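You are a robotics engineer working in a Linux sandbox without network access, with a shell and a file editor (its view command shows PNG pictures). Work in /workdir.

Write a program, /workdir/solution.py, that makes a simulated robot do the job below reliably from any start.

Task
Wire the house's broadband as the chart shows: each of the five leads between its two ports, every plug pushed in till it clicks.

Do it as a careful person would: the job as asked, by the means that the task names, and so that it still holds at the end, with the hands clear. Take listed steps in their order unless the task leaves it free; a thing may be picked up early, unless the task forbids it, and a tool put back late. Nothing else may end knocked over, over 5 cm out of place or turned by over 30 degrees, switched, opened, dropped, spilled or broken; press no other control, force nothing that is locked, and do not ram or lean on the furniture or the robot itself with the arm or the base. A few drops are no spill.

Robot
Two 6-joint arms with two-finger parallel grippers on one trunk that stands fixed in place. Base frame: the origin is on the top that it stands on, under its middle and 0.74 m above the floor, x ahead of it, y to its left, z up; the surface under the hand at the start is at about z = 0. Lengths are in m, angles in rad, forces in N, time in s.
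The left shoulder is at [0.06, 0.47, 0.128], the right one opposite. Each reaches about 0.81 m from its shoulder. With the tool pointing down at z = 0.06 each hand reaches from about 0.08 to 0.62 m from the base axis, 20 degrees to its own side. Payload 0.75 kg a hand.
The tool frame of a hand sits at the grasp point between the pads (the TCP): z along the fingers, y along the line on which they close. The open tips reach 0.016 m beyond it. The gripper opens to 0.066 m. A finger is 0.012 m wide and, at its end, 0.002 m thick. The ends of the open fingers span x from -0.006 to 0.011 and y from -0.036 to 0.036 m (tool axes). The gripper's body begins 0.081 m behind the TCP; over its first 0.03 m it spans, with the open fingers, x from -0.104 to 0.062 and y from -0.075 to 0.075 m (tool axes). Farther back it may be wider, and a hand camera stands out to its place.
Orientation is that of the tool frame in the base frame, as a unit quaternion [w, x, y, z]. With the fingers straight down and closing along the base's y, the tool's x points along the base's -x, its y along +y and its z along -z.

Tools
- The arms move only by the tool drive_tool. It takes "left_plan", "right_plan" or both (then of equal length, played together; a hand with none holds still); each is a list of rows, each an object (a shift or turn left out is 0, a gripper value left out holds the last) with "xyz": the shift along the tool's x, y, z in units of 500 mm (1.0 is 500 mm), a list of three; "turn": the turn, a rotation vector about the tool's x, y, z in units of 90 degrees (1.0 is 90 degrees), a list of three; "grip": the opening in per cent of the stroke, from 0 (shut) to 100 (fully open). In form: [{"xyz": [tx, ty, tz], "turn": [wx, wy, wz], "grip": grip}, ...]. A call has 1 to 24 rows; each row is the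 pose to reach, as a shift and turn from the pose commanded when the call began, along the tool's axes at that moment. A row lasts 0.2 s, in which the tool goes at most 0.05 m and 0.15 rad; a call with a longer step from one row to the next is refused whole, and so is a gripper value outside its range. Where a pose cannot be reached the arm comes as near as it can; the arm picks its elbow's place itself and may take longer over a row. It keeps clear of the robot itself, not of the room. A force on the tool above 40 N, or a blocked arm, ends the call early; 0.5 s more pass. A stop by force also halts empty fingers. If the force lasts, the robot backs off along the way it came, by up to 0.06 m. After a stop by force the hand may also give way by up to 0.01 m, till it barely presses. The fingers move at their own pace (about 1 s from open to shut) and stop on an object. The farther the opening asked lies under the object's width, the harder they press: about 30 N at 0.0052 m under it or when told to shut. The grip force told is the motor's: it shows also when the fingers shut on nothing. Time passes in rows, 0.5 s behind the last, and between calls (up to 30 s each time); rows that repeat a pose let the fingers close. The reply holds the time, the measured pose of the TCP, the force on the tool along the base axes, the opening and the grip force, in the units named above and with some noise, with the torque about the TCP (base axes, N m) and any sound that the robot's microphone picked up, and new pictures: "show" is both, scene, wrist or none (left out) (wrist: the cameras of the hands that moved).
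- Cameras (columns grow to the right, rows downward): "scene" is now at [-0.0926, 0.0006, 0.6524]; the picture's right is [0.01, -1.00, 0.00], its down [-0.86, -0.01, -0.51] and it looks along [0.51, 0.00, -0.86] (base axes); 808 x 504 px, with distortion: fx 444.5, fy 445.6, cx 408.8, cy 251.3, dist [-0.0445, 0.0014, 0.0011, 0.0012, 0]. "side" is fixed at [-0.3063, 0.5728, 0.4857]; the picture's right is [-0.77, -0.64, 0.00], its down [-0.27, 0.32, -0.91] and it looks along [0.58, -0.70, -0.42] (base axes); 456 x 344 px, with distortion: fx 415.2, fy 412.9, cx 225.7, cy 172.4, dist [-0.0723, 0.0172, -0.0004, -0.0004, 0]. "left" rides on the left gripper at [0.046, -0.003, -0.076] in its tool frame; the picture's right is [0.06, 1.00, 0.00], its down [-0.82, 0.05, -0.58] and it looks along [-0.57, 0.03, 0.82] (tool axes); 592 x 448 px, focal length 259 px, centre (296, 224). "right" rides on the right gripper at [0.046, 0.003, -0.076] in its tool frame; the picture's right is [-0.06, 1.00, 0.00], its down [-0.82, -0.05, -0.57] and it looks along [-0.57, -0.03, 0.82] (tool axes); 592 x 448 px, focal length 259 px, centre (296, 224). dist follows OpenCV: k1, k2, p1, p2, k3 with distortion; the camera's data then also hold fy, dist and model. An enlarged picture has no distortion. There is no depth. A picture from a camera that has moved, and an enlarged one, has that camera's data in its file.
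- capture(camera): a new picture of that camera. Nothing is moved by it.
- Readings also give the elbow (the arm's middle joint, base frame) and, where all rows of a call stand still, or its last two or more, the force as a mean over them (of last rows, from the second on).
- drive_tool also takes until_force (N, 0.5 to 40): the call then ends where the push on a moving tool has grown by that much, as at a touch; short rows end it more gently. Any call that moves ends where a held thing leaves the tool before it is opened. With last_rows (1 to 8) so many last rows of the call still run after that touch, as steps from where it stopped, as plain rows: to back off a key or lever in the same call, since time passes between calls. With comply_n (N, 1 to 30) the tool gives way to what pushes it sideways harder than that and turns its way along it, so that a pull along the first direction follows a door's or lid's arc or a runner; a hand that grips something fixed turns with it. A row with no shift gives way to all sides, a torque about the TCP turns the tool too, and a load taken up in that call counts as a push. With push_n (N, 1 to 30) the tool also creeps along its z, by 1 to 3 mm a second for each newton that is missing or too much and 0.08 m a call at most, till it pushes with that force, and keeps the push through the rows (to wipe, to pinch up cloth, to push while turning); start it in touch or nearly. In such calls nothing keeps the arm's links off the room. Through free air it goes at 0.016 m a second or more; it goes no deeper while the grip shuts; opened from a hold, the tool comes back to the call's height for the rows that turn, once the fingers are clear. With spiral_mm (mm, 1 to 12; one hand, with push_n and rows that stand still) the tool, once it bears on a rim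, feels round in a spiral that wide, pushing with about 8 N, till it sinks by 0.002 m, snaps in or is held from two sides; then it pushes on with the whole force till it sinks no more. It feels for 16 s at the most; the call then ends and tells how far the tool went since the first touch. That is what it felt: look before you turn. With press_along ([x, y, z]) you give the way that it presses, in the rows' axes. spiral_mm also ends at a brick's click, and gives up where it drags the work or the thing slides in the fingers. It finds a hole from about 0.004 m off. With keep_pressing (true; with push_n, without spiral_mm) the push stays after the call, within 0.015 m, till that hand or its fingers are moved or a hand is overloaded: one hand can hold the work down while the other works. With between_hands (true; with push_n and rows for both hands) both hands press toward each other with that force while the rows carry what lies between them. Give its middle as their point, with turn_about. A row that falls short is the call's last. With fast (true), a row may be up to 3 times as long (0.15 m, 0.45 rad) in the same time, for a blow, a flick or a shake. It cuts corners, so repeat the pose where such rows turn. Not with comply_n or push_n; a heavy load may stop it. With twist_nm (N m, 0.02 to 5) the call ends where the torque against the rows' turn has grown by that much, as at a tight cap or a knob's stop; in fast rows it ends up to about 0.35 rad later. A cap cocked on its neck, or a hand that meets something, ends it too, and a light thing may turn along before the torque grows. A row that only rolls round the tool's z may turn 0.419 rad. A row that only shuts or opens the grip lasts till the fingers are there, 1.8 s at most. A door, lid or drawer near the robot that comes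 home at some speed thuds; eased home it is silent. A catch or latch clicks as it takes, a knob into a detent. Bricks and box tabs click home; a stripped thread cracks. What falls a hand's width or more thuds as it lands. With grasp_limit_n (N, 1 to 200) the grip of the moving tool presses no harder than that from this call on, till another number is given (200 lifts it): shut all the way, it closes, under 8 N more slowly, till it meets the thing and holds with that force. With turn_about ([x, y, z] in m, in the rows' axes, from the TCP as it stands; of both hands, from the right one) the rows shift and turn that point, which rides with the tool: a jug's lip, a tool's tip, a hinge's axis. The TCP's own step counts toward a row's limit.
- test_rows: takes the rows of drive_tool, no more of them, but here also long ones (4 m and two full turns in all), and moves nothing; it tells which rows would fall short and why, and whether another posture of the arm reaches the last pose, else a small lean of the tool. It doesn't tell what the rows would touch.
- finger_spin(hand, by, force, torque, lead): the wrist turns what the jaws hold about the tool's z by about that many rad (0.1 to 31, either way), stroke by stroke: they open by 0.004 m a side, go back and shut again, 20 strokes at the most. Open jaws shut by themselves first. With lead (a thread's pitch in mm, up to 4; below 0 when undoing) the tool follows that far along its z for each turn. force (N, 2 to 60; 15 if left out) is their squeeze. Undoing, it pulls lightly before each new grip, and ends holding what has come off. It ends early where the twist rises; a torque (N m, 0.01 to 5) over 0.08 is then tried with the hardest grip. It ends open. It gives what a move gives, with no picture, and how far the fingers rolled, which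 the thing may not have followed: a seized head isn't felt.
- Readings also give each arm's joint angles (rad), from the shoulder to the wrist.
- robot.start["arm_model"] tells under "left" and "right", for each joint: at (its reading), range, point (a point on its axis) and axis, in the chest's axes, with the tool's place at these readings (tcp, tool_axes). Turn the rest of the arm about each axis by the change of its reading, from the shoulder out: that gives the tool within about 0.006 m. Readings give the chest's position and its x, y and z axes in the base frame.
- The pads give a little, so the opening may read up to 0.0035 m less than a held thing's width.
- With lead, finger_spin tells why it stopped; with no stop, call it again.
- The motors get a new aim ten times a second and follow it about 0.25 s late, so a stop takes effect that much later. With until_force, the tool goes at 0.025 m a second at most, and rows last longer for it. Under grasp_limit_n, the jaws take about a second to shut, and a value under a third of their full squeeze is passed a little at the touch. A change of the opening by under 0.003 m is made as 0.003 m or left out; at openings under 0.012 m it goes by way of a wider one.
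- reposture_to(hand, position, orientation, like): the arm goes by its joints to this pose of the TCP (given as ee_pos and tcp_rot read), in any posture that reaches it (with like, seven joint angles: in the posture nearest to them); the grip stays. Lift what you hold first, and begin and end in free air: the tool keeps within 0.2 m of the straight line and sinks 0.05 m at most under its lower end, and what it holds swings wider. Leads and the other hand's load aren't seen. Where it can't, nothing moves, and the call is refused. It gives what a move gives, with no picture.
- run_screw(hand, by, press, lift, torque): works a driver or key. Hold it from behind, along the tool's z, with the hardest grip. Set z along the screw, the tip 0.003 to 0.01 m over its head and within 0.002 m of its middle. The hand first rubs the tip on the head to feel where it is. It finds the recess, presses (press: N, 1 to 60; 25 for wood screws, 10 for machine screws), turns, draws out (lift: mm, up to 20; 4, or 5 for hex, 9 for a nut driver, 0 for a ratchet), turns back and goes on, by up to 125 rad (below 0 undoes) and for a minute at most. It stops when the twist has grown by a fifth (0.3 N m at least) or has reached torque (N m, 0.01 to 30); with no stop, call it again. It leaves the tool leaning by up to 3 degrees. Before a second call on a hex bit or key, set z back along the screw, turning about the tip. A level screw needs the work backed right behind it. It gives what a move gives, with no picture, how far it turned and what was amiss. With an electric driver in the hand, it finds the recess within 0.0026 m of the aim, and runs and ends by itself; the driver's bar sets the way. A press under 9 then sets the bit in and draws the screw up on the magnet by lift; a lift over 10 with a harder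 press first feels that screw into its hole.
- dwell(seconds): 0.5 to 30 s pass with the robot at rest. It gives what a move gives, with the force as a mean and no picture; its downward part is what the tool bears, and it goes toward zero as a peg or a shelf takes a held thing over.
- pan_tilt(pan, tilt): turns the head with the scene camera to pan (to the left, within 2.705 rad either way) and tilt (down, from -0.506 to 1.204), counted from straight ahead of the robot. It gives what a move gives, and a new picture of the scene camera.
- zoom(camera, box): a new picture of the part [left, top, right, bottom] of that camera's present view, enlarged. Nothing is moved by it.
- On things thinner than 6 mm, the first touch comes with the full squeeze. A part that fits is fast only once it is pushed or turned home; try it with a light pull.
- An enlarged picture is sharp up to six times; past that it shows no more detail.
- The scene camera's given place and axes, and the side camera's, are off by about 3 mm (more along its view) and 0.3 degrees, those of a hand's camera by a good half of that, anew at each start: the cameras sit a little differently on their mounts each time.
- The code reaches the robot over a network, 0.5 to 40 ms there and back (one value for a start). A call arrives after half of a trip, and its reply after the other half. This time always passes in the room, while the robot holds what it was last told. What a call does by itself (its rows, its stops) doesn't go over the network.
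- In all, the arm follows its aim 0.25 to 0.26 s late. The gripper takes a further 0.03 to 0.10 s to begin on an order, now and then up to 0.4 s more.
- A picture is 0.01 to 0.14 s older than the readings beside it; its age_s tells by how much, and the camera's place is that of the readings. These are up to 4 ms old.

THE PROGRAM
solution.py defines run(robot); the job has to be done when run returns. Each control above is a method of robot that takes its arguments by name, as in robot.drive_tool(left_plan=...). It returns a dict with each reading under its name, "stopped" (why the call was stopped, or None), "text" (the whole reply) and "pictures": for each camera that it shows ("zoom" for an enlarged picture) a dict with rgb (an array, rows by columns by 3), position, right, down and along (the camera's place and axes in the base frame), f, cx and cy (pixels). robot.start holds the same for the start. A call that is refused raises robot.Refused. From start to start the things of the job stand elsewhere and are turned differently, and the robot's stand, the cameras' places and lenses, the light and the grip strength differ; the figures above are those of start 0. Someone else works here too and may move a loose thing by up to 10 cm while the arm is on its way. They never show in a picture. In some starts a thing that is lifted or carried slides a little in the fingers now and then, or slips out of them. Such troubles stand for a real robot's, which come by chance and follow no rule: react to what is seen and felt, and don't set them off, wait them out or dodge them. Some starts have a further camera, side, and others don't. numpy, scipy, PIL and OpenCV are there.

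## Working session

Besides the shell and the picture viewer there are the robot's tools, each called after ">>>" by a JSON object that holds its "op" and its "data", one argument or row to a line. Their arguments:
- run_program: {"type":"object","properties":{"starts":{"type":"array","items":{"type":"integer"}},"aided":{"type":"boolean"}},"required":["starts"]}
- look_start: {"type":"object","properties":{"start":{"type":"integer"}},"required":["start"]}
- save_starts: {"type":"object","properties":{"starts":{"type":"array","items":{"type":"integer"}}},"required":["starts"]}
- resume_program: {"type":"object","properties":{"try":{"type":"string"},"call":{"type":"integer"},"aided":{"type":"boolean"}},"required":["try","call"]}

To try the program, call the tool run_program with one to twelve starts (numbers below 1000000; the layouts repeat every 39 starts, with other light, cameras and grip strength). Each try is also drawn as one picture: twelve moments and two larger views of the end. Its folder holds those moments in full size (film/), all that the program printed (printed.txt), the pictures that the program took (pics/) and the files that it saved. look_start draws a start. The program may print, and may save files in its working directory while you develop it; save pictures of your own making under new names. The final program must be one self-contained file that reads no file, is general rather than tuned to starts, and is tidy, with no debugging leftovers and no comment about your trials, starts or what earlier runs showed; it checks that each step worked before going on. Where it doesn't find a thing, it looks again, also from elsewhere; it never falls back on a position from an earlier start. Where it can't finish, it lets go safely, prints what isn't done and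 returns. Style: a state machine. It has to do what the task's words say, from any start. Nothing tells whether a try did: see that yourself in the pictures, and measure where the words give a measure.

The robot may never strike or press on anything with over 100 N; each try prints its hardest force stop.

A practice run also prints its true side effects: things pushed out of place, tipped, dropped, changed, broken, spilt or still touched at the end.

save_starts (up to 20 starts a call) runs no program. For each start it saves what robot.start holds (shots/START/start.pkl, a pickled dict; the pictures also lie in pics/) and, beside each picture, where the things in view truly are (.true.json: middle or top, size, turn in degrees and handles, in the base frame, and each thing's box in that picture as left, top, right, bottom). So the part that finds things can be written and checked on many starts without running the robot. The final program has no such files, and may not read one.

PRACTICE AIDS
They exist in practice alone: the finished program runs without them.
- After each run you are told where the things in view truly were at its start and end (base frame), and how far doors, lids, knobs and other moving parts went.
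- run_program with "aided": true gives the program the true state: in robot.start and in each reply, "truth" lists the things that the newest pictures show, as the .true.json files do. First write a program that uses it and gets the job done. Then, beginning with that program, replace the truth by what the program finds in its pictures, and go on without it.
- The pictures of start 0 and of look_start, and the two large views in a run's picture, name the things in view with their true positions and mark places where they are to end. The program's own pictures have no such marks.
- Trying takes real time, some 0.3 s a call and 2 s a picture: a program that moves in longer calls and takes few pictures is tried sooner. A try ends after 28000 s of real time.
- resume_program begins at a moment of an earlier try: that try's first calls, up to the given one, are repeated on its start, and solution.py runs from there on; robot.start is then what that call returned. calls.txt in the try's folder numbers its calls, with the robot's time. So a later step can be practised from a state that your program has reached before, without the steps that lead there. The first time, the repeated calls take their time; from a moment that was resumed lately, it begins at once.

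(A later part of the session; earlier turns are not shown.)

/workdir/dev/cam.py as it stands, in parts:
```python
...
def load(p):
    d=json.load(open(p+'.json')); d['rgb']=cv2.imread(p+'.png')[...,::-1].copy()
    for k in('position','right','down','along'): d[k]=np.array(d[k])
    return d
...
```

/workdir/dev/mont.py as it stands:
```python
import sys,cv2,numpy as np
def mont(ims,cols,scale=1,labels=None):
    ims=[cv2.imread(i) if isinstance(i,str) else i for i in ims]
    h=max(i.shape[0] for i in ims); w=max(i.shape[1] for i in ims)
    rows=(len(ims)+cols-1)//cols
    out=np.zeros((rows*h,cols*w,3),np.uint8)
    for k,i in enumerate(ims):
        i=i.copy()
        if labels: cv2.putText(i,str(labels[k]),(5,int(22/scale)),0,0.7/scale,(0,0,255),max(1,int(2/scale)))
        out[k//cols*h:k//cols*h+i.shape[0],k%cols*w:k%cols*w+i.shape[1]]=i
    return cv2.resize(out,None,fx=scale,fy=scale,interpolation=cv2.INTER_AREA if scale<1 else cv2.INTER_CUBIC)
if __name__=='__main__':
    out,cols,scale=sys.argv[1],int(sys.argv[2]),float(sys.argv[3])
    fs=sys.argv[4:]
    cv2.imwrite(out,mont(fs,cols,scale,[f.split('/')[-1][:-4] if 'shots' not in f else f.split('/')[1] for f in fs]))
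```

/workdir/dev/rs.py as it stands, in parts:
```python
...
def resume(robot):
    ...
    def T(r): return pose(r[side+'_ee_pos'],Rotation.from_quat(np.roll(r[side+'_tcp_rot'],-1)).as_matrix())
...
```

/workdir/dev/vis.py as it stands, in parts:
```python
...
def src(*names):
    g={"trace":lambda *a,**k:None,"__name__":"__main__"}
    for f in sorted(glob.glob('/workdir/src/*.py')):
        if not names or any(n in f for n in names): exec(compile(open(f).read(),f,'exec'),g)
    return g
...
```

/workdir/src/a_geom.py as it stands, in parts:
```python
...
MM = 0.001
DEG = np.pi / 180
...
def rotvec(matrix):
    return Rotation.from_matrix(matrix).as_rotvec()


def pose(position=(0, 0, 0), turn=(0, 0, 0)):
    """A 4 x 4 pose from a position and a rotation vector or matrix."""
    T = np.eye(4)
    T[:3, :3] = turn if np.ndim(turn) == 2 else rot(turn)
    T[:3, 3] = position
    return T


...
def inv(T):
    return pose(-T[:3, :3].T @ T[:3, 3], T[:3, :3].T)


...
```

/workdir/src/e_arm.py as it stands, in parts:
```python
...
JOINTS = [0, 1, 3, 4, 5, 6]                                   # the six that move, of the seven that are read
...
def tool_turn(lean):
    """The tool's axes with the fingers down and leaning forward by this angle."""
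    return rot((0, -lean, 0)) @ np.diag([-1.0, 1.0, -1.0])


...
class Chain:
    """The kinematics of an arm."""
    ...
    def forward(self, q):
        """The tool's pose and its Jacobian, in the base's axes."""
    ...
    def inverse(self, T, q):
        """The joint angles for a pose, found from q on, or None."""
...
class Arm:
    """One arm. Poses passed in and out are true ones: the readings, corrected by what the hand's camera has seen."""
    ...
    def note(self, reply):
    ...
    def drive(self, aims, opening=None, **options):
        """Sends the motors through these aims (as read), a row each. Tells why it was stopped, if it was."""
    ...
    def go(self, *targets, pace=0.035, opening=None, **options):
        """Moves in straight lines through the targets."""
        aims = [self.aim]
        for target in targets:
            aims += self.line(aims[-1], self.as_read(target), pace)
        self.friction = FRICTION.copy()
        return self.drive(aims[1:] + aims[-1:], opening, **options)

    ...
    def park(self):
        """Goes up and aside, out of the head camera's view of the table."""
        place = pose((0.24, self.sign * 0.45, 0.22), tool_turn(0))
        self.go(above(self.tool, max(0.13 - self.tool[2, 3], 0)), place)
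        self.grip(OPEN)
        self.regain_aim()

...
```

```bash
cd /workdir && cat src/b_board.py src/c_plug.py src/d_chart.py src/d_survey.py
```

```text
# ------------------------------------------------------------------ the board
# Its frame: origin in the middle of the port LAN 2, x into the ports, y to the left, z up.

PORTS = {"LINE": 181.2 * MM, "WAN": 80 * MM}
PORTS.update({f"LAN {k + 1}": (34 - 34 * k) * MM for k in range(4)})
PORTS.update({f"ROOM {k + 1}": (-165.7 - 42 * k) * MM for k in range(4)})
PORT_Y = np.array(list(PORTS.values()))
FACE_STEP = np.array([-1 if name[1:3] == "AN" else 1 for name in PORTS])  # the router's face is the dark one
PORT_HEIGHT = 0.055
BOARD_ENDS = (-0.345, 0.25)


def port_pose(board, name):
    return board @ pose((0, PORTS[name], 0))


def port_edges(names):
    """The edges of these ports' holes and frames, tagged with the port's number."""
    edges = Edges()
    for number, name in enumerate(PORTS):
        if name not in names:
            continue
        y = PORTS[name]
        for x, w, h, step in ((-0.4 * MM, 6.5 * MM, 4.5 * MM, 1), (0, 11 * MM, 8.5 * MM, FACE_STEP[number])):
            for s in (-1, 1):
                edges.line((x, y + s * w, -0.85 * h), (x, y + s * w, 0.85 * h), (0, s, 0), 8, step, 3 * MM, number)
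                edges.line((x, y - 0.85 * w, s * h), (x, y + 0.85 * w, s * h), (0, 0, s), 10, step, 3 * MM, number)
    return edges.table()


def port_scores(view, poses, table, hidden=None):
    """For each pose of the board (to the camera): how much of these edges the picture shows."""
    middle = poses[len(poses) // 2]
    table = table[view.inside(view.pixels(move(middle, table[:, :3])), -view.width / 3)][1::4]
    if len(table) == 0:
        return np.zeros(len(poses))
    points = (table[:, None, :3] + [[-1.2 * MM], [1.2 * MM]] * table[:, None, 6:9]).astype(np.float32)
    distance = move(middle, table[:, :3])[:, 2].mean()
    grey = logs(blur(view.rgb.mean(2), max(0.6, 0.5 * MM * view.f / distance)))
    scores = []
    for part in np.array_split(poses.astype(np.float32), len(poses) // 2000 + 1):
        pixels = view.pixels(np.einsum("nij,pkj->npki", part[:, :3, :3], points, optimize=True)
                             + part[:, None, None, :3, 3])
        tones, usable = sample(grey, pixels), view.inside(pixels)
        if hidden is not None:
            usable &= sample(hidden, pixels) < 0.5
        steps = (tones[..., 1] - tones[..., 0]) * table[:, 9]
        scores.append(((steps.clip(-0.3, 0.3) - 0.05) * usable.all(2)).sum(1))
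    return np.concatenate(scores)


def shifted(poses, shifts):
    """Each pose moved by each shift."""
    out = np.repeat(np.asarray(poses), len(shifts), 0)
    out[:, :3, 3] += np.tile(shifts, (len(poses), 1))
    return out


def find_board(view):
    """The board's pose from a picture of the head camera, or None."""
    to_camera = inv(view.T)
    xs, ys = np.arange(0.25, 0.65, MM), np.arange(-0.6, 0.6, MM)
    places = np.c_[grid(xs, ys), np.full(len(xs) * len(ys), PORT_HEIGHT)]
    grey = logs(blur(view.rgb.mean(2), 0.7))

    def tone(dy, dz):
        return sample(grey, view.pixels(move(to_camera, places + [0, dy * MM, dz * MM]))).reshape(len(xs), len(ys))

    frame = np.min([tone(9, 0), tone(-9, 0), tone(0, 6.7), tone(0, -6.7)], 0)
    holes = (frame - np.max([tone(3, 0), tone(-3, 0)], 0)).clip(0, 0.4)
    candidates = []
    for yaw in np.arange(-15, 15.1, 0.4) * DEG:
        total = sum(np.roll(holes, (round(np.sin(yaw) * y / MM), -round(np.cos(yaw) * y / MM)), (0, 1)) for y in PORT_Y)
        i, j = np.unravel_index(total.argmax(), total.shape)
        candidates.append(to_camera @ flat_pose(xs[i], ys[j], PORT_HEIGHT, yaw))
    table = port_edges(PORTS)
    T = candidates[port_scores(view, np.array(candidates), table).argmax()]
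    fit = fit_edges(view, T, lambda _: table, (T, [0.01, 0.01, 1e-4, 1e-3, 1e-3, 0.05]), np.array([2.5, 1.5, 1]) * MM)
    found = sum(fit.share(number) > 0.4 for number in range(len(PORTS)))
    return view.T @ fit.T if found >= 9 and fit.share() > 0.6 else None


def sight_ports(view, hidden, camera, board, names, spread):
    """Fits these ports in a picture of a hand's camera. spread tells how far the tool's pose may be off."""
    to_camera, in_tool = inv(camera), camera @ inv(view.T) @ board
    reach = 3 * spread[0]
    across = np.linspace(-reach, reach, 1 + 2 * int(np.ceil(reach / MM)))
    turns = np.arange(-int(spread[5] / DEG), int(spread[5] / DEG) + 1) * 2.5 * DEG
    shifts = grid(across, across, [-reach / 2, 0, reach / 2])
    poses = shifted([to_camera @ pose(turn=(0, 0, turn)) @ in_tool for turn in turns], shifts)
    table = port_edges(names)
    scores = port_scores(view, poses, table, hidden) - 0.5 * (np.tile(norm(shifts), len(turns)) / reach) ** 2
    prior = to_camera @ in_tool, spread_at(inv(in_tool), spread)
    return fit_edges(view, poses[scores.argmax()], lambda _: table, prior, np.array([2, 1.4, 1, 0.7]) * MM, hidden)


# ------------------------------------------------------------------ the plugs
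# A plug's frame: origin in the middle of the boot's front face, x to the tip, z on the contacts' side.

NOSE = np.array([[-2, -5.9, -4], [13, 5.9, 4]]) * MM
BOOT = np.array([[-24, -7, -6], [0, 7, 6]]) * MM
TAIL = np.array([[-60, -3.5, -3.5], [-24, 3.5, 3.5]]) * MM
TIP = pose((NOSE[1, 0], 0, 0))
CONTACTS = np.array([10.25, 0, 4.05]) * MM
CONTACT_YS = (np.arange(8) - 3.5) * 1.03 * MM
LYING_HEIGHT = BOOT[1, 2]
BOOT_SIDE, BOOT_FRONT, BOOT_BACK, NOSE_SIDE, NOSE_TIP, SLEEVE, CONTACT_SIDE, CONTACT_END = range(8)

# Hues as log(red / green) and log(blue / green), less those of the table top.
HUES = {"grey": (-0.06, 0.13), "blue": (-0.45, 0.62), "green": (-0.60, -0.39),
        "yellow": (0.13, -1.05), "red": (1.0, 0.03)}


def hue_of(tones):
    return tones[..., [0, 2]] - tones[..., 1:2]


def likeness(tones, colour):
    """From 0 to 1: how much these tones (logs less the table's) look like a lead's colour."""
    aim = np.array(HUES[colour], np.float32)
    size, hue = norm(aim), hue_of(tones)
    part = hue @ aim / size ** 2
    off = np.abs(hue @ (aim[::-1] * [1, -1]).astype(np.float32)) / size
    like = ((part - (0.5 if colour == "yellow" else 0.25)) / 0.3).clip(0, 1) * (2 - off / (0.05 + 0.13 * size)).clip(0, 1)
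    if colour == "grey":
        like *= (3.2 - part).clip(0, 1) * ((tones[..., 1] + 1.3) / 0.3).clip(0, 1)
    return like


def behind(eye, points, box):
    """Which points this box hides from the eye."""
    rays = eye - points + 1e-9
    a, b = (box[0] - points) / rays, (box[1] - points) / rays
    leave = np.maximum(a, b).min(1)
    return (leave > np.minimum(a, b).max(1)) & (leave > 0.002)


def outline_box(edges, eye, box, radius, tags):
    """Adds the outline of a box with rounded edges; tags are for its long, front and back edges."""
    middle, half = box.mean(0), (box[1] - box[0]) / 2 - radius
    for axis, signs in itertools.product(range(3), itertools.product((-1, 1), repeat=2)):
        corner, along = np.insert(signs, axis, 0), np.eye(3)[axis]
        place = middle + corner * half
        outward = unit(np.cross(along, eye - place))
        outward *= np.sign(outward @ corner)
        tag = tags[0] if axis == 0 else tags[1] if corner[0] > 0 else tags[2]
        if tag is not None and (outward * corner >= 0).all():
            place, span = place + radius * outward, 0.9 * half[axis] * along
            edges.line(place - span, place + span, outward, 14 if axis == 0 else 9, tag=tag)


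def plug_edges(T, contacts=False):
    """The edges that a plug shows to a camera when its pose to the camera is T."""
    eye, edges = inv(T)[:3, 3], Edges()
    outline_box(edges, eye, BOOT, 1.7 * MM, (BOOT_SIDE, BOOT_FRONT, BOOT_BACK))
    outline_box(edges, eye, NOSE, 0.4 * MM, (NOSE_SIDE, NOSE_TIP, None))
    across = unit(np.cross([1, 0, 0], eye))
    for s in (-across, across):
        edges.line([-26 * MM, 0, 0] + 4.5 * MM * s, [-33 * MM, 0, 0] + 3.2 * MM * s, s, 6, tag=SLEEVE)
    if contacts:
        x, _, z = CONTACTS
        for y, s in itertools.product(CONTACT_YS, (-1, 1)):
            side, end = y + s * 0.335 * MM, x + s * 2.2 * MM
            edges.line((x - 1.5 * MM, side, z), (x + 1.5 * MM, side, z), (0, s, 0), 2, 1, 0.35 * MM, CONTACT_SIDE)
            edges.line((end, y - 1e-5, z), (end, y + 1e-5, z), (s, 0, 0), 1, 1, 0.6 * MM, CONTACT_END)
    table = edges.table()
    points, on_boot = table[:, :3], table[:, 11] <= BOOT_BACK
    hidden = np.where(on_boot, behind(eye, points, NOSE.clip([0, -1, -1], 1)) | behind(eye, points, TAIL),
                      behind(eye, points, BOOT + [[-0.4 * MM], [0.4 * MM]]))
    return table[~hidden]


class Tones:
    """A picture as tones relative to the table top, smoothed to suit things at this distance."""

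    def __init__(self, view, white, distance, hidden=None):
        self.view, self.hidden = view, hidden
        self.image = logs(blur(view.rgb, max(0.6, 0.35 * MM * view.f / distance))) - logs(white)

    def at(self, T, points, shifts=None):
        """Tones at a model's points, for each shift (camera's axes) if given, and whether they are in sight."""
        points = move(T, points).astype(np.float32)
        if shifts is not None:
            points = points + shifts.astype(np.float32)[:, None]
        pixels = self.view.pixels(points).astype(np.float32)
        usable = self.view.inside(pixels)
        if self.hidden is not None:
            usable &= sample(self.hidden, pixels) < 0.5
        return sample(self.image, pixels), usable


def plug_scores(tones, T, shifts, colour, gap=1.3 * MM):
    """How well a plug of this colour shows at pose T, moved by each of the shifts: up to 1."""
    table = plug_edges(T)[::2]
    tag = table[:, 11]
    inner, usable = tones.at(T, table[:, :3] - gap * table[:, 6:9], shifts)
    outer, _ = tones.at(T, table[:, :3] + gap * table[:, 6:9], shifts)
    on_nose = np.isin(tag, (NOSE_SIDE, NOSE_TIP))
    fits = np.where(on_nose, np.maximum(likeness(inner, "grey"), 0.5 * (tag == NOSE_TIP)), likeness(inner, colour))
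    step = inner - outer
    contrast = (norm(hue_of(step)) / np.where(on_nose, 0.12, 0.6 * norm(np.array(HUES[colour]))))
    contrast = np.maximum(contrast, np.abs(step[..., 1]) / (0.3 if colour == "grey" else 0.8)).clip(0, 1)
    score = (fits * (0.25 + 0.75 * contrast) * usable).mean(1)
    nose, _ = tones.at(T, grid([3.5 * MM, 6.5 * MM], [-2.5 * MM, 2.5 * MM], [3 * MM]), shifts)
    boot, _ = tones.at(T, grid(np.array([-20, -12, -4]) * MM, [-3.5 * MM, 3.5 * MM], [5 * MM]), shifts)
    paler = ((nose[..., 2].mean(1) - np.median(boot[..., 2], 1)) / (0.1 if colour == "blue" else 0.25)).clip(0, 1)
    return 0.6 * score + 0.2 * likeness(boot, colour).mean(1) + 0.2 * likeness(nose, "grey").mean(1) * paler


def find_contacts(view, T, reach):
    """Moves a plug's pose onto the stripes of its contacts. Gives that pose and the match, up to 1."""
    step, tones, best = 0.1 * MM, logs(view.rgb[..., 2]), (T, -1.0)
    xs, ys = np.arange(-36, 28) * step, np.arange(-54, 55) * step
    stripes = np.abs(ys[:, None] - CONTACT_YS).min(1) < 0.335 * MM
    pattern = -blur(np.outer(np.abs(xs) < 2.2 * MM, stripes), 1.5)
    more = int(reach / step)
    xs, ys = np.arange(-36 - more, 28 + more) * step, np.arange(-54 - more, 55 + more) * step
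    for scale in (0.94, 1, 1.06):
        P = pose(move(T, CONTACTS) * (scale - 1)) @ T
        plane = sample(tones, view.pixels(move(P, CONTACTS + grid(xs, ys, [0])))).reshape(len(xs), len(ys))
        match = cv2.matchTemplate(plane - blur(plane, 8), pattern - blur(pattern, 8), cv2.TM_CCOEFF_NORMED)
        i, j = np.unravel_index(match.argmax(), match.shape)
        if match[i, j] > best[1]:
            found = move(P, CONTACTS + [(i - more) * step, (j - more) * step, 0])
            here = move(P, CONTACTS)
            best = pose(found * here[2] / found[2] - here) @ P, float(match[i, j])
    return best


def best_poses(tones, poses, shifts, colour, count):
    """The best few (score, pose) among the poses moved by the shifts, no two of them alike."""
    found = []
    for T in poses:
        scores = plug_scores(tones, T, shifts, colour)
        found.append((float(scores.max()), pose(shifts[scores.argmax()]) @ T))
    kept = []
    for score, T in sorted(found, key=lambda entry: -entry[0]):
        if all(norm(difference(T, other) * [1, 1, 1, 0.02, 0.02, 0.02]) > 2.5 * MM for _, other in kept):
            kept.append((score, T))
    return kept[:count]


def fit_plug(tones, T, colour, spread, reach):
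    """Refines a plug's pose in a close picture; spread tells how far each coordinate may be off.
    Gives the fit, and whether the contacts show."""
    view, prior = tones.view, (T, np.array(spread, float))
    anchored, match = find_contacts(view, T, reach)
    if match < 0.55:
        return fit_edges(view, T, plug_edges, prior, np.array([1.8, 1.3, 0.9, 0.6]) * MM, tones.hidden), False
    pitches = np.arange(-30, 31, 2) * DEG
    poses = [anchored @ pose(CONTACTS, (0, pitch, 0)) @ pose(-CONTACTS) for pitch in pitches]
    across = np.linspace(-4, 4, 9) * MM
    steps = [norm(tones.at(P, grid([-1.5 * MM], across, [5.9 * MM]))[0].mean(0)
                  - tones.at(P, grid([4 * MM], across, [4 * MM]))[0].mean(0)) for P in poses]
    scores = [plug_scores(tones, P, np.zeros((1, 3)), colour, 0.7 * MM)[0] for P in poses]
    T = poses[np.argmax(scores + 0.2 * np.array(steps) / max(steps) - 0.1 * pitches ** 2)]
    reaches = np.array([1, 0.8, 0.6, 0.4, 0.3]) * MM
    return fit_edges(view, T, lambda P: plug_edges(P, True), prior, reaches, tones.hidden), True


def plug_mask(view, T):
    """What a plug at this pose hides in a picture."""
    mask = np.zeros((view.height, view.width), np.uint8)
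    for box in (NOSE, BOOT):
        corners = view.pixels(move(T, grid(*(box + [[-0.3 * MM], [0.3 * MM]]).T)))
        cv2.fillConvexPoly(mask, cv2.convexHull(corners.round().astype(np.int32)), 1)
    return mask.astype(np.float32)


# ------------------------------------------------------------------ the chart

CHART_BEHIND = 0.205  # about how far it stands behind the ports


def outline(ink, width):
    """What some writing looks like, whatever its size."""
    rows, columns = np.nonzero(ink)
    ink = ink[rows.min():rows.max() + 1, columns.min():columns.max() + 1].astype(np.float32)
    small = blur(cv2.resize(ink, (width, 18), interpolation=cv2.INTER_AREA), 1).ravel()
    return unit(small - small.mean())


def text_match(ink, text):
    """How much this writing looks like the text: up to 1."""
    matches = []
    for font in (cv2.FONT_HERSHEY_SIMPLEX, cv2.FONT_HERSHEY_COMPLEX):
        page = cv2.putText(np.zeros((120, 400), np.uint8), text, (20, 90), font, 3, 255, 9)
        matches.append(outline(ink, 13 * len(text)) @ outline(page > 127, 13 * len(text)))
    return max(matches)


def name_matches(ink):
    """How much a label looks like each port's name."""
    columns = np.flatnonzero(ink.any(0))
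    widest = np.diff(columns).argmax()
    spaced = np.diff(columns)[widest] > 0.28 * ink.any(1).sum()
    parts = np.hsplit(ink, [columns[widest] + 1]) if spaced else [ink]
    return [np.mean([text_match(*pair) for pair in zip(parts, name.split())]) if len(parts) == len(name.split()) else 0
            for name in PORTS]


def read_chart(view, board):
    """The two ports of each lead, the left one first, as the chart gives them; None if it can't be read."""
    zs, ys = np.arange(0.36, -0.06, -MM), np.arange(0.45, -0.55, -MM)
    places = grid(zs, ys, [CHART_BEHIND])[:, ::-1]
    sheet = sample(blur(view.rgb, 0.5), view.pixels(move(inv(view.T) @ board, places))).reshape(len(zs), len(ys), 3)
    tones = logs(sheet) - logs(cv2.morphologyEx(blur(sheet, 1.5), cv2.MORPH_CLOSE, np.ones((45, 45), np.uint8)))
    _, marks, boxes, _ = cv2.connectedComponentsWithStats((tones.min(2) < -0.2).astype(np.uint8))
    bars = [k for k, (_, _, w, h, _) in enumerate(boxes) if 100 < w < 220 and 12 < h < w / 3]
    groups = [[k for k in bars if np.abs(boxes[k, [0, 2]] - boxes[first, [0, 2]]).max() < 20] for first in bars]
    bars = max(groups, key=len, default=[])
    if len(bars) != len(HUES):
        return None
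    _, letters, sizes, middles = cv2.connectedComponentsWithStats((tones.max(2) < -0.6).astype(np.uint8))
    hues, labels = [], []
    for bar in bars:
        rows, columns = np.nonzero(marks == bar)
        hues.append(hue_of(np.median(tones[rows, columns][columns < columns.min() + 15], 0)))
        for end, side in ((columns.min(), -1), (columns.max(), 1)):
            level = rows[np.abs(columns - end) < 12].mean()
            away = (middles[:, 0] - end) * side
            word = (away > 0) & (away < 135) & (np.abs(middles[:, 1] - level) < 13) & (np.abs(sizes[:, 3] - 25) < 14)
            if not word.any():
                return None
            labels.append(name_matches(word[letters]))
    match = np.array(labels)
    rows, chosen = linear_sum_assignment(-match)
    trace("chart", match[rows, chosen], match[rows, chosen] - np.sort(match, 1)[:, -2])
    if (match[rows, chosen] < np.maximum(match.max(1) - 0.1, 0.35)).any():
        return None
    names = np.array(list(PORTS))[chosen].reshape(-1, 2).tolist()
    _, colours = linear_sum_assignment(norm(np.array(hues)[:, None] - np.array(list(HUES.values()))))
    return {list(HUES)[colour]: sorted(pair, key=lambda name: -PORTS[name]) for colour, pair in zip(colours, names)}


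# ------------------------------------------------- what the head camera shows

BOARD_FRONT = 0.02                # how far the wooden base stands out before the ports
TABLE = (0.04, 0.62, -0.56, 0.56)  # the part of the top that is searched: x from, x to, y from, y to


class Head:
    def __init__(self, robot):
        self.robot, self.view, self.angles = robot, None, None

    def turn(self, pan, tilt):
        if (pan, tilt) != self.angles:
            self.view, self.angles = View(self.robot.pan_tilt(pan=pan, tilt=tilt)["pictures"]["scene"]), (pan, tilt)

    def zoom(self, points):
        """An enlarged picture that holds these points."""
        pixels = self.view.pixels(move(inv(self.view.T), points))
        size = np.array([self.view.width, self.view.height])
        half = size / 2 * np.clip((np.ptp(pixels, axis=0) / size).max(), 1 / 6, 1)
        middle = ((pixels.min(0) + pixels.max(0)) / 2).clip(half, size - half)
        box = np.r_[middle - half, middle + half].round().astype(int).tolist()
        return View(self.robot.zoom(camera="scene", box=box)["pictures"]["zoom"])


@dataclass
class Plug:
    colour: str
    T: np.ndarray
    score: float


class Survey:
    """The table as some pictures show it: where each lead's colour lies, and the loose plugs."""

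    def __init__(self, views, board):
        self.xs, self.ys = np.arange(*TABLE[:2], MM), np.arange(*TABLE[2:], MM)
        self.places = grid(self.xs, self.ys, [LYING_HEIGHT]).reshape(len(self.xs), len(self.ys), 3)
        on_board = move(inv(board), self.places)
        beside = (on_board[..., 1] < BOARD_ENDS[0]) | (on_board[..., 1] > BOARD_ENDS[1])
        searched = (on_board[..., 0] < 0.025) | beside
        self.open = (on_board[..., 0] < -BOARD_FRONT) | beside
        margins = []
        for view in views:
            pixels = view.pixels(move(inv(view.T), self.places))
            margins.append(np.minimum(pixels, [view.width - 1, view.height - 1] - pixels).min(2))
        self.source = np.where(searched & (np.max(margins, 0) > 1), np.argmax(margins, 0), -1)
        self.white = np.median(np.concatenate([
            sample(view.rgb, view.pixels(move(inv(view.T), self.places[self.open & (self.source == k)][::17])))
            for k, view in enumerate(views)]), 0)
        self.tones = [Tones(view, self.white, 0.75) for view in views]
        image = np.zeros(self.places.shape, np.float32)
        for k, tones in enumerate(self.tones):
            image[self.source == k] = tones.at(inv(tones.view.T), self.places[self.source == k])[0]
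        self.maps = {colour: likeness(image, colour) for colour in HUES}
        self.plugs = {colour: self.find_plugs(colour) for colour in HUES}

    def find_plugs(self, colour):
        """The plugs of a colour, the clearest first."""
        thick = blur(self.maps[colour], 3.5)
        peaks = np.argwhere((thick > 0.55) & (thick == ndimage.maximum_filter(thick, 21)) & (self.source >= 0))
        taken, found = [], []
        for i, j in sorted(peaks.tolist(), key=lambda at: (not self.open[at[0], at[1]], -thick[at[0], at[1]])):
            place, tones = self.places[i, j], self.tones[self.source[i, j]]
            if len(taken) == 18 or any(norm(place - other) < 10 * MM for other in taken):
                continue
            taken.append(place)
            to_camera = inv(tones.view.T)
            poses = [to_camera @ pose(place, (0, 0, yaw)) @ pose(-BOOT.mean(0)) for yaw in np.arange(0, 360, 12) * DEG]
            near = grid(np.arange(-12, 13, 2), np.arange(-12, 13, 2), [0])
            near = near[thick[(i + near[:, 0]).clip(0, len(self.xs) - 1), (j + near[:, 1]).clip(0, len(self.ys) - 1)] > 0.45]
            score, T = best_poses(tones, poses, near * MM @ to_camera[:3, :3].T, colour, 1)[0]
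            if score > 0.4:
                poses = [T @ pose(turn=(0, 0, yaw)) for yaw in np.arange(-9, 10, 3) * DEG]
                near = grid(np.arange(-3, 3.1, 0.75), np.arange(-3, 3.1, 0.75), [0])
                score, T = best_poses(tones, poses, near * MM @ to_camera[:3, :3].T, colour, 1)[0]
                found.append(Plug(colour, tones.view.T @ T, score))
        plugs = []
        for plug in sorted(found, key=lambda plug: -plug.score):
            middle = move(plug.T, BOOT.mean(0))
            if plug.score > 0.55 and all(norm(move(other.T, BOOT.mean(0)) - middle) > 12 * MM for other in plugs):
                plugs.append(plug)
        return plugs

    def at(self, image, points):
        """A map's values at places on the table."""
        return sample(np.asarray(image, np.float32), (points[..., 1::-1] - [self.ys[0], self.xs[0]]) / MM)

    def crowding(self, T, colour, margin=0.0):
        """From 0 up: how much of other leads lies on a plug at this pose, or where the fingers would come down."""
        points = grid(np.arange(-20 * MM - margin, 2 * MM + margin, MM), np.arange(-14 * MM - margin, 14.5 * MM + margin, MM), [0])
        others = np.max([self.at(self.maps[other], move(T, points)) for other in HUES if other not in (colour, "grey")], 0)
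        return float(others.mean() / 0.2)
```

```bash
cd /workdir && cat dev/tr.py dev/t5.py dev/rs.py dev/t6.py dev/build.py dev/lg.sh dev/vis.py; ls runs
```

```text
import pickle,time,re
np.set_printoptions(precision=2,suppress=True,linewidth=250)
LOG=open('log.txt','w');NS=[0];NOW=[0.]
def _f(a):
    if isinstance(a,np.ndarray) and a.shape==(6,): return '['+' '.join('%.1f'%v for v in np.r_[a[:3]*1000,a[3:]/DEG])+']'
    if isinstance(a,(float,np.floating)): return '%.3g'%a
    return str(a)
def trace(tag,*a,view=None,fits=(),survey=None,steps=(),**k):
    s=''
    if tag=='nudge':
        print('      %.1f nudge'%NOW[0],*['['+' '.join('%.1f'%v for v in x*1000)+']' for x in a],file=LOG,flush=True);return
    if view is not None:
        im=np.ascontiguousarray(view.rgb[...,::-1].astype(np.uint8))
        for fit in fits:
            px=view.pixels(move(fit.T,fit.table[:,:3]))
            for p,v,g in zip(px,fit.visible,fit.agree):
                if abs(p).max()<5000: cv2.circle(im,(int(p[0]*8),int(p[1]*8)),8,(0,255,0) if g else (255,0,255) if v else (255,128,0),-1,cv2.LINE_AA,3)
        NS[0]+=1;s='s%03d'%NS[0];cv2.imwrite('%s_%s.jpg'%(s,tag),im,[1,80])
    if survey is not None:
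        im=np.zeros(survey.places.shape,np.float32)
        for j,t in enumerate(survey.tones):
            m=sample(t.view.rgb,t.view.pixels(move(inv(t.view.T),survey.places)))
            use=(survey.source==j)|((survey.source<0)&t.view.inside(t.view.pixels(move(inv(t.view.T),survey.places))))
            im[use]=m[use]
        im=np.ascontiguousarray(im[::-1,::-1,::-1].astype(np.uint8))
        P=lambda p:(int((survey.ys[-1]-p[1])*1000),int((survey.xs[-1]-p[0])*1000))
        for c,ps in survey.plugs.items():
            for p in ps:
                cv2.line(im,P(move(p.T,[.013,0,0])),P(move(p.T,[.03,0,0])),(255,0,255),1);cv2.putText(im,'%d'%(p.score*100),P(move(p.T,[.04,0,0])),0,.35,(0,0,0),1)
        NS[0]+=1;s='s%03d'%NS[0];cv2.imwrite('%s_%s.jpg'%(s,tag),im[90:,60:-60],[1,85])
        a=[' | '.join('%s>%s %s%s %.1f'%(t.plug.colour[:4],t.port,t.arm.side[0],'' if t.place is None else '*',t.cost) for t in steps)]
    print(('' if tag in('state','step','trouble') else '   ')+'%.1f'%NOW[0],tag,*map(_f,a),s,file=LOG,flush=True)
_note=Arm.note
def _n(self,reply):
    _note(self,reply);NOW[0]=reply['time_s']
    for l in reply['text'].split('\n'):
        if not re.match(r'(left_|right_|time_s|chest|head p|left joints|right joints|stops so|stopped in|$)',l) and NOW[0]>0: trace('text',l[:200])
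Arm.note=_n
# entry statistics + push physics
class Exp(Job):
    todo=None
    def survey(self):
        if self.todo is None: self.todo=[('yellow',1,['ROOM 1','LAN 4','LAN 3','ROOM 3','ROOM 1']),('green',0,['LAN 2','WAN','LINE','LAN 1'])]
        if not self.todo: return None
        col,a,self.ports=self.todo.pop(0);self.arm=self.arms[a]
        views=[self.head.zoom(grid([0.06,self.board[0,3]],ys,[0])) for ys in([-0.52,0.03],[-0.03,0.52])]
        self.table=Survey(views,self.board);g=grasp_pose(30*DEG)
        self.ports=[p for p in self.ports if self.port_ease(self.arm,p,g)>.3]
        ps=[p for p in self.loose_plugs(col) if self.arm.ease(p.T@g)>.3]
        if not ps: return self.survey
        p=min(ps,key=lambda p:self.table.crowding(p.T,col))
        self.step=Step(p,self.ports.pop(0),self.arm,g,0);self.n=0
        trace('step',col,self.step.port)
        return self.hover
    def push_home(self):
        arm,port=self.arm,port_pose(self.board,self.step.port)
        trace('IN',self.step.port,self.attempts,self.tip_error());self.n+=1
        if self.n<2 or self.ports:
            arm.relax();arm.go(ahead(port,-.026)@inv(self.held@TIP),pace=.006);self.attempts=0
            if self.n<2: self.sight(1.5*MM,16);return self.line_up
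            self.n=0;self.step.port=self.ports.pop(0);trace('step',self.step.port);return self.carry
        arm.clicked=False
        for force in (4,7,10,12,0,13,17,21,25):
            if force: arm.press(self.held@TIP,port,force)
            else: arm.relax()
            self.measure(force)
            if arm.clicked: break
        arm.relax();self.measure(0)
        return self.let_go
    def measure(self,force):
        arm=self.arm
        view,hidden=arm.look(move(arm.tool@self.held,CONTACTS+[-.006,0,0.004]),3.)
        T=inv(arm.camera)@self.held
        def model(P):
            t=plug_edges(P);return t[np.isin(t[:,11],(BOOT_SIDE,BOOT_FRONT,BOOT_BACK,SLEEVE))]
        f1=fit_edges(view,T,model,(T,np.array([2*MM,1*MM,.3*MM,1*DEG,3*DEG,1*DEG])),np.array([1.2,.8,.5])*MM)
        hidden=np.maximum(hidden,plug_mask(view,f1.T))
        f2=sight_ports(view,hidden,arm.camera,self.board,[self.step.port],np.r_[[1.5*MM]*3,[.01]*3])
        tool=self.board@inv(f2.T)@inv(arm.camera)
        trace('push',force,'read',self.tip_error(),'seen',difference(port_pose(self.board,self.step.port),tool@self.held@TIP),f2.agree.sum(),'slip',difference(T,f1.T),arm.force,arm.clicked,view=view,fits=[f1,f2])
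        v,_=arm.look(move(arm.tool@self.held,CONTACTS),1.0);trace('wide',view=v)
def run(robot): Exp(robot).run()
import pickle,os
np.set_printoptions(precision=1,suppress=True,linewidth=200)
def trace(*a,**k): pass
def resume(robot):
    s=robot.start
    side=min(('left','right'),key=lambda k:s[k+'_gripper_width'])
    c=Chain(MODEL[side],pose(s['chest position'],np.array(s['chest axes']).T))
    def T(r): return pose(r[side+'_ee_pos'],Rotation.from_quat(np.roll(r[side+'_tcp_rot'],-1)).as_matrix())
    T0=T(s);M=T0[:3,:3];q0=np.array(s[side+'_joint angles'])[JOINTS];J=c.forward(q0)[1]
    def show(w,r):
        t=T(r);tau=-J.T@np.r_[r[side+'_wrist_force'],r[side+'_wrist_torque']]
        print(w,'%.1f'%r['time_s'],(t-T0)[:3,3]*1000,rotvec(t[:3,:3]@M.T)/DEG,'F',r[side+'_wrist_force'],'lead',(tau/STIFFNESS*1000).round(),(r['stopped'] or '')[:50],'SNAP' if 'snap' in r['text'] else '')
        return 'snap' in r['text']
    show('start',s)
    return side,M,J,show
MODEL={'left': {'at': [1.07163, 0.45396, 0.0, 0.7491, -0.00017, 1.95774, 1.06605], 'range': [[-3.05433, 3.05433], [-1.81514, 1.22173], [0.0, 0.0], [0.03491, 3.10669], [-3.05433, 3.05433], [-1.8326, 2.19911], [-3.05433, 3.05433]], 'point': [[0.06, 0.47, -0.048], [0.06, 0.47, 0.0], [0.06, 0.47, 0.0], [0.1486, 0.3075, 0.2435], [0.2379, 0.1437, 0.3155], [0.2826, 0.0618, 0.3514], [0.2817, 0.0635, 0.2467]], 'axis': [[0.0, 0.0, -1.0], [0.878, 0.4787, 0.0], [0.0, 0.0, 0.0], [0.878, 0.4787, 0.0], [-0.4467, 0.8192, -0.3596], [0.8779, 0.4788, 0.0002], [0.009, -0.0168, 0.9998]], 'slides': [False, False, False, False, False, False, False], 'tcp': [0.2809, 0.0651, 0.1517], 'tool_axes': [[-1.0, 0.0046, 0.0083], [0.0048, 0.9998, 0.0168], [-0.0082, 0.0168, -0.9998]]}, 'right': {'at': [0.68399, 0.02566, 0.0, 1.43204, -0.00017, 1.6989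, 0.6805], 'range': [[-3.05433, 3.05433], [-1.81514, 1.22173], [0.0, 0.0], [0.03491, 3.10669], [-3.05433, 3.05433], [-1.8326, 2.19911], [-3.05433, 3.05433]], 'point': [[0.06, -0.47, -0.048], [0.06, -0.47, 0.0], [0.06, -0.47, 0.0], [0.1121, -0.4275, 0.2984], [0.2661, -0.3019, 0.321], [0.3431, -0.2391, 0.3322], [0.3419, -0.2402, 0.2275]], 'axis': [[0.0, 0.0, 1.0], [-0.6319, 0.775, 0.0], [0.0, 0.0, 0.0], [-0.6319, 0.775, 0.0], [0.7701, 0.6279, 0.1127], [-0.6319, 0.775, -0.0002], [-0.0116, -0.0097, -0.9999]], 'slides': [False, False, False, False, False, False, False], 'tcp': [0.3409, -0.2411, 0.1325], 'tool_axes': [[-0.9999, -0.0027, 0.0108], [-0.0028, 1.0, -0.0097], [-0.0108, -0.0097, -0.9999]]}}
def run(robot):
    side,M,J,show=resume(robot)
    def seq(w,steps,n=6):
        out=[];qs=[]
        for d in steps:
            row=dict(turn=(M.T@np.array(d,float)/1000/(np.pi/2)).tolist())
            r=robot.drive_tool(**{side+'_plan':[row]*n});out.append(r[side+'_mean force']);qs.append(np.array(r[side+'_joint angles'])[JOINTS])
        print(w);print(np.array(out).T);print(np.ptp(qs,axis=0)*1000)
    seq('y',[(0,0,0)]+[(0,1.5,0)]*8+[(0,-1.5,0)]*16+[(0,1.5,0)]*8)
    seq('x',[(0,0,0)]+[(1.5,0,0)]*8+[(-1.5,0,0)]*16+[(1.5,0,0)]*8)
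import sys,glob,re
final='--final' in sys.argv
parts=[open(f).read() for f in sorted(glob.glob('/workdir/src/*.py'))]
extra=[open('/workdir/dev/'+f).read() for f in sys.argv[1:] if f[0]!='-']
s=''.join(parts)
if final:
    s=''.join(l for l in s.splitlines(True) if not l.strip().startswith('trace('))
    assert 'trace' not in s
elif not any('def trace' in e for e in extra): s+='\n\ndef trace(*a,**k): pass\n'
s+=''.join('\n\n'+e for e in extra)
compile(s,'solution.py','exec')
open('/workdir/solution.py','w').write(s)
#!/bin/bash
grep -E "^[0-9.]+ (step|trouble)|${2:-before|enter \[|try |push |stopped|text|regained}" /workdir/runs/$1/log.txt | sed 's/  */ /g; s/stopped stopped in row/stop/; s/; the commanded.*//' | cut -c1-${3:-150}
import sys,json,glob,os,pickle
sys.path.insert(0,'/workdir/dev')
import numpy as np,cv2
from mont import mont
np.set_printoptions(precision=2,suppress=True,linewidth=170)
def loadpic(p):
    p=p[:-4] if p.endswith('.png') else p
    d=json.load(open(p+'.json')); d['rgb']=cv2.imread(p+'.png')[...,::-1].copy(); return d
def src(*names):
    g={"trace":lambda *a,**k:None,"__name__":"__main__"}
    for f in sorted(glob.glob('/workdir/src/*.py')):
        if not names or any(n in f for n in names): exec(compile(open(f).read(),f,'exec'),g)
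    return g
def draw(view,fit,scale=1,im=None):
    if im is None:
        im=np.ascontiguousarray(view.rgb[...,::-1].astype(np.uint8))
        if scale!=1: im=cv2.resize(im,None,fx=scale,fy=scale,interpolation=cv2.INTER_CUBIC)
    px=view.pixels(fit.table[:,:3]@fit.T[:3,:3].T+fit.T[:3,3])
    for p,v,a in zip(px,fit.visible,fit.agree):
        p=(p+.5)*scale-.5
        if abs(p).max()<5000: cv2.circle(im,(int(p[0]*8),int(p[1]*8)),10,(0,255,0) if a else (255,0,255) if v else (255,128,0),-1,cv2.LINE_AA,3)
    return im
def raw(run,s):
    """the raw zoom picture that an annotated picture was drawn on"""
    a=cv2.imread(glob.glob(f'/workdir/runs/{run}/{s}_*.jpg')[0]);best=None
    for p in sorted(glob.glob(f'/workdir/runs/{run}/pics/*zoom.png')):
        b=cv2.imread(p)
        if b.shape==a.shape:
            d=np.abs(b[::8,::8].astype(int)-a[::8,::8]).mean()
            if best is None or d<best[0]: best=(d,p)
    return best[1]
003_start0
004_start0
005_start0
006_start0
006_start6
007_start0
007_start1
007_start2
007_start6
008_start0
008_start6
009_start0
010_start0
011_start0
012_start1
012_start10
012_start3
012_start4
012_start5
012_start7
012_start8
012_start9
013_start0
013_start6
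014_start0
015_start0
016_start0
017_start0
017_start3
017_start6
018_start0
019_start6
020_start0
021_start6
022_start0
023_start0
024_start0
```

View /workdir/start0/pics/000_scene.png

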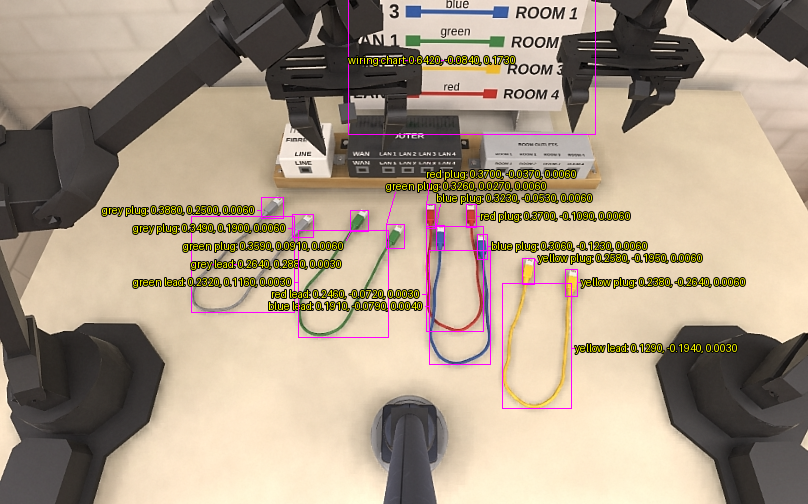

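```bash
cd /workdir && cat runs/024_start0/printed.txt | cut -c1-220 | head -30; cat > dev/t6.py <<'E'
def run(robot):
    side,M,J,show=resume(robot)
    def seq(w,steps,jig,n=4):
        out=[]
        for d in steps:
            t=(M.T@np.array(d,float)/1000/(np.pi/2)).tolist()
            rows=[dict(turn=t,xyz=[0,jig*(-1)**k/500,0]) for k in range(n)]
            robot.drive_tool(**{side+'_plan':rows+[dict(turn=t)]})
            r=robot.drive_tool(**{side+'_plan':[{}]*4});out.append(r[side+'_mean force'])
        print(w,jig);print(np.array(out).T[1:])
    for jig in (0.15,0.6):
        seq('y',[(0,0,0)]+[(0,1.5,0)]*7+[(0,-1.5,0)]*14+[(0,1.5,0)]*7,jig)
E
python3 dev/build.py rs.py t6.py
```

```text
start 385.4 [0. 0. 0.] [0. 0. 0.] F [-24.4, -6.2, 1.2] lead [-121.   -0.  -17.  -38.  -27.   -5.]  
y
[[-24.6 -23.1 -21.4 -22.2 -23.3 -23.4 -22.3 -23.  -20.1 -20.6 -20.6 -22.2 -19.  -18.9 -19.  -18.2 -16.2 -15.7 -17.  -19.6 -20.4 -18.6 -18.3 -18.8 -20.9 -21.5 -21.5 -21.5 -21.1 -20.9 -22.2 -22.9
  -21.5]
 [ -5.2  -2.2  -0.9  -2.4  -4.   -2.7  -1.4  -3.1  -0.6   0.1  -0.1  -1.7   0.8   0.5   2.7   4.2   5.6   4.7   3.    1.2   0.7   3.3   3.6   2.8   0.   -0.8  -0.9  -0.5  -0.5  -0.1  -1.9  -1.4
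   -0.4]
 [  2.3   2.7   3.4   1.2   1.6   1.4   1.9   1.1   1.8   1.6   1.4   1.4   2.1   2.7  10.8  10.8   9.5   9.1   8.7   8.    7.6   8.4   7.8   8.    7.2   7.1   7.2   7.1   6.8   7.    2.3   1.5
    1.5]]
[ 0.  7. 12.  0. 17.  2.]
x
[[-21.7 -21.7 -21.9 -22.4 -17.9 -18.2 -17.9 -18.  -17.8 -17.9 -17.9 -17.9 -18.2 -17.9 -22.5 -22.9 -22.5 -22.5 -21.8 -21.7 -22.9 -21.4 -21.5 -20.9 -21.4 -21.2 -21.4 -21.2 -21.8 -21.6 -21.5 -21.4
  -18.1]
 [ -0.5  -0.8  -0.3  -1.4   1.4   1.2   2.2   2.    2.3   2.2   2.1   2.2   1.7   1.8  -1.5  -1.4  -1.7  -1.8  -0.5  -0.9  -2.2   0.1  -0.1  -0.1   0.1  -0.2  -0.   -0.7  -0.3  -0.4  -0.4  -0.4
    2.7]
 [  1.9   1.7   1.9   1.5   4.    4.5   4.7   4.8   5.1   5.5   5.7   5.7   5.6   5.2   2.    1.4   1.6   1.6   1.7   1.6   1.2   1.7   1.2   2.1   2.2   2.4   2.8   2.2   1.9   2.    2.    2.1
    3.6]]
[0. 3. 7. 0. 9. 0.]
```

>>> {"op": "resume_program", "data": {
  "try": "017_start0",
  "call": 390
}}

```text
start 0: the program ran to its end; ended at 552 s after 116 calls; force stops 0; side effects: nb yellow lead b is still touched; picture: runs/025_start0/film.png
truly, at the start (base frame, m): grey lead middle [0.264, 0.288, 0.003]; grey plug middle [0.388, 0.25, 0.006], turned -123.0 degrees; grey plug middle [0.349, 0.19, 0.006], turned -123.0 degrees; blue lead middle [0.191, -0.079, 0.004]; blue plug middle [0.323, -0.053, 0.006], turned -94.0 degrees; blue plug middle [0.306, -0.123, 0.006], turned -90.0 degrees; green lead middle [0.232, 0.116, 0.003]; green plug middle [0.359, 0.091, 0.006], turned -117.0 degrees; green plug middle [0.326, 0.027, 0.006], turned -117.0 degrees; yellow lead middle [0.129, -0.194, 0.003]; yellow plug middle [0.258, -0.195, 0.006], turned -106.0 degrees; yellow plug middle [0.238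, -0.264, 0.006], turned -107.0 degrees; red lead middle [0.246, -0.072, 0.003]; red plug middle [0.37, -0.037, 0.006], turned -91.0 degrees; red plug middle [0.37, -0.109, 0.006], turned -91.0 degrees; wiring chart middle [0.642, -0.084, 0.173], turned -90.0 degrees
truly, at the end (base frame, m): grey lead middle [0.264, 0.288, 0.003]; grey plug middle [0.388, 0.25, 0.006], turned -123.0 degrees; grey plug middle [0.349, 0.19, 0.006], turned -123.0 degrees; blue lead middle [0.191, -0.077, 0.004]; blue plug middle [0.323, -0.053, 0.006], turned -94.0 degrees; blue plug middle [0.307, -0.121, 0.006], turned -94.0 degrees; green lead middle [0.232, 0.116, 0.003]; green plug middle [0.359, 0.091, 0.006], turned -117.0 degrees; green plug middle [0.326, 0.027, 0.006], turned -117.0 degrees; yellow lead middle [0.285, -0.16, 0.017]; yellow plug middle [0.39, -0.161, 0.006], turned -106.0 degrees; yellow plug middle [0.418, -0.162, 0.054], turned -90.0 degrees; red lead middle [0.246, -0.072, 0.003]; red plug middle [0.37, -0.037, 0.006], turned -92.0 degrees; red plug middle [0.37, -0.109, 0.006], turned -91.0 degrees; wiring chart middle [0.642, -0.084, 0.173], turned -90.0 degrees
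start 385.4 [0. 0. 0.] [0. 0. 0.] F [-24.4, -6.2, 1.2] lead [-121.   -0.  -17.  -38.  -27.   -5.]  
y 0.15
[[-0.1  1.8  2.6 -0.3 -0.4 -0.4 -1.6 -1.1  0.3 -0.2 -0.4 -1.3 -0.4  4.5  3.3  0.8  0.7  0.6  1.3  2.1  1.9  1.9  1.5 -0.7  3.5  3.1  0.3 -1.4 -1.8]
 [ 3.2  3.7  3.8  2.7  2.8  1.6  1.9  1.4  1.2  1.8  2.2  2.3  6.2  9.5 10.3  8.6  8.4  8.3  8.7  9.8  9.3  9.4  8.9  7.9  9.3 10.4  4.   1.2  2.5]]
y 0.6
[[-0.5 -0.1 -0.2  2.1 -2.3  1.8  0.3 -1.8 -0.4  0.1  2.8  1.1 -0.6 -1.   1.8  2.  -1.2 -2.1 -0.2  1.9  2.1  3.3  1.5  2.9  3.3  1.5 -0.4 -0.1  3.2]
 [ 2.5  2.7  2.6  3.1  2.8  3.4  2.8  1.4  1.6  2.8  3.6  3.1  3.   3.9  4.5  4.9  4.7  4.1  4.7  5.6  9.4  9.5  9.1  9.   8.   7.   6.1  6.4  3.6]]
```

```bash
cd /workdir && cat > dev/t7.py <<'E'
import pickle
def trace(*a,**k): pass
def run(robot):
    D=[]
    arms=[Arm(robot,s) for s in('left','right')]
    for a in arms: a.park()
    for arm,p in zip(arms,[(0.30,0.05,0.11),(0.30,-0.18,0.11)]):
        P=pose(p,tool_turn(30*DEG))
        def rec(w):
            r=arm.reply;s=arm.side
            D.append(dict(w=w,side=s,aim=arm.aim.copy(),read=arm.read.copy(),q=arm.q.copy(),qr=np.array(r[s+'_joint angles'])[JOINTS],F=np.array(r.get(s+'_mean force',r[s+'_wrist_force'])),M=np.array(r[s+'_wrist_torque']),t=r['time_s']))
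        for w,n,d in (('A',24,.5),('B',12,1.5),('C',16,1.),('D',5,4.)):
            arm.go(pose((-.03,0,0))@P);rec(w+'b');arm.go(pose((-.012,0,0))@P,pace=.006);rec(w)
            for k in range(n):
                aim=pose((d*MM,0,0))@arm.aim
                if w=='C':
                    q=arm.chain.inverse(arm.chain.forward(arm.q)[0]@inv(arm.read)@aim,arm.q);like=np.zeros(7);like[JOINTS]=q
                    arm.note(robot.reposture_to(hand=arm.side,position=aim[:3,3].tolist(),like=like.tolist(),orientation=np.roll(Rotation.from_matrix(aim[:3,:3]).as_quat(),1).tolist()));arm.aim=aim
                    if k==0: print(arm.reply['text'][:60])
                else: arm.drive([aim]*3)
                rec(w)
        arm.park()
    pickle.dump((D,{k:v for k,v in robot.start.items() if k!='pictures'}),open('d.pkl','wb'))
E
python3 dev/build.py t7.py
cat > dev/an7.py <<'E'
import sys;sys.path.insert(0,'/workdir/dev')
from vis import *
g=src();globals().update({k:v for k,v in g.items() if k[0]!='_'})
np.set_printoptions(precision=1,suppress=True,linewidth=200)
D,s=pickle.load(open(f'/workdir/runs/{sys.argv[1]}/d.pkl','rb'))
for side in sys.argv[2].split(','):
    c=Chain(s['arm_model'][side],pose(s['chest position'],np.array(s['chest axes']).T))
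    R=[d for d in D if d['side']==side]
    for d in R:
        T,J=c.forward(d['q']);d['lead']=c.inverse(T@inv(d['read'])@d['aim'],d['q'])-d['q'];d['tau']=-J.T@np.r_[d['F'],d['M']]
    L=np.array([d['lead'] for d in R]);tau=np.array([d['tau'] for d in R])
    print(side,'K',np.array([np.polyfit(L[:,j],tau[:,j],1)[0] for j in range(6)]))
    for w in sys.argv[3]:
        S=[d for d in R if d['w']==w];print(w,'dt',S[2]['t']-S[1]['t'])
        e=np.array([np.r_[(d['read']-d['aim'])[:3,3]*1000,rotvec(d['read'][:3,:3]@d['aim'][:3,:3].T)*1000] for d in S]);e-=np.median(e,0)
        print(e.T[:3])
        if len(sys.argv)>4: print((np.array([d['lead'] for d in S]).T*1000).round().astype(int));print(np.array([d['tau'] for d in S]).T*10)
E
```

```text
(no output)
```

>>> {"op": "run_program", "data": {
  "starts": [0]
}}

```text
start 0: the program ran to its end; ended at 155 s after 140 calls; force stops 0; side effects: none; picture: runs/026_start0/film.png
truly, at the start (base frame, m): grey lead middle [0.264, 0.288, 0.003]; grey plug middle [0.388, 0.25, 0.006], turned -123.0 degrees; grey plug middle [0.349, 0.19, 0.006], turned -123.0 degrees; blue lead middle [0.191, -0.079, 0.004]; blue plug middle [0.323, -0.053, 0.006], turned -94.0 degrees; blue plug middle [0.306, -0.123, 0.006], turned -90.0 degrees; green lead middle [0.232, 0.116, 0.003]; green plug middle [0.359, 0.091, 0.006], turned -117.0 degrees; green plug middle [0.326, 0.027, 0.006], turned -117.0 degrees; yellow lead middle [0.129, -0.194, 0.003]; yellow plug middle [0.258, -0.195, 0.006], turned -106.0 degrees; yellow plug middle [0.238, -0.264, 0.006], turned -107.0 degrees; red lead middle [0.246, -0.072, 0.003]; red plug middle [0.37, -0.037, 0.006], turned -91.0 degrees; red plug middle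 [0.37, -0.109, 0.006], turned -91.0 degrees; wiring chart middle [0.642, -0.084, 0.173], turned -90.0 degrees
truly, at the end (base frame, m): grey lead middle [0.264, 0.288, 0.003]; grey plug middle [0.388, 0.25, 0.006], turned -123.0 degrees; grey plug middle [0.349, 0.19, 0.006], turned -123.0 degrees; blue lead middle [0.191, -0.079, 0.004]; blue plug middle [0.323, -0.053, 0.006], turned -94.0 degrees; blue plug middle [0.306, -0.123, 0.006], turned -90.0 degrees; green lead middle [0.232, 0.116, 0.003]; green plug middle [0.359, 0.091, 0.006], turned -117.0 degrees; green plug middle [0.326, 0.027, 0.006], turned -117.0 degrees; yellow lead middle [0.129, -0.194, 0.003]; yellow plug middle [0.258, -0.195, 0.006], turned -106.0 degrees; yellow plug middle [0.238, -0.264, 0.006], turned -107.0 degrees; red lead middle [0.246, -0.072, 0.003]; red plug middle [0.37, -0.037, 0.006], turned -91.0 degrees; red plug middle [0.37, -0.109, 0.006], turned -91.0 degrees
time_s: 59.6
left_ee_pos: [0.2864, 0.0542, 0.0975]
left_tcp_
time_s: 133.0
left_ee_pos: [0.2379, 0.449, 0.214]
left_tcp_r
```

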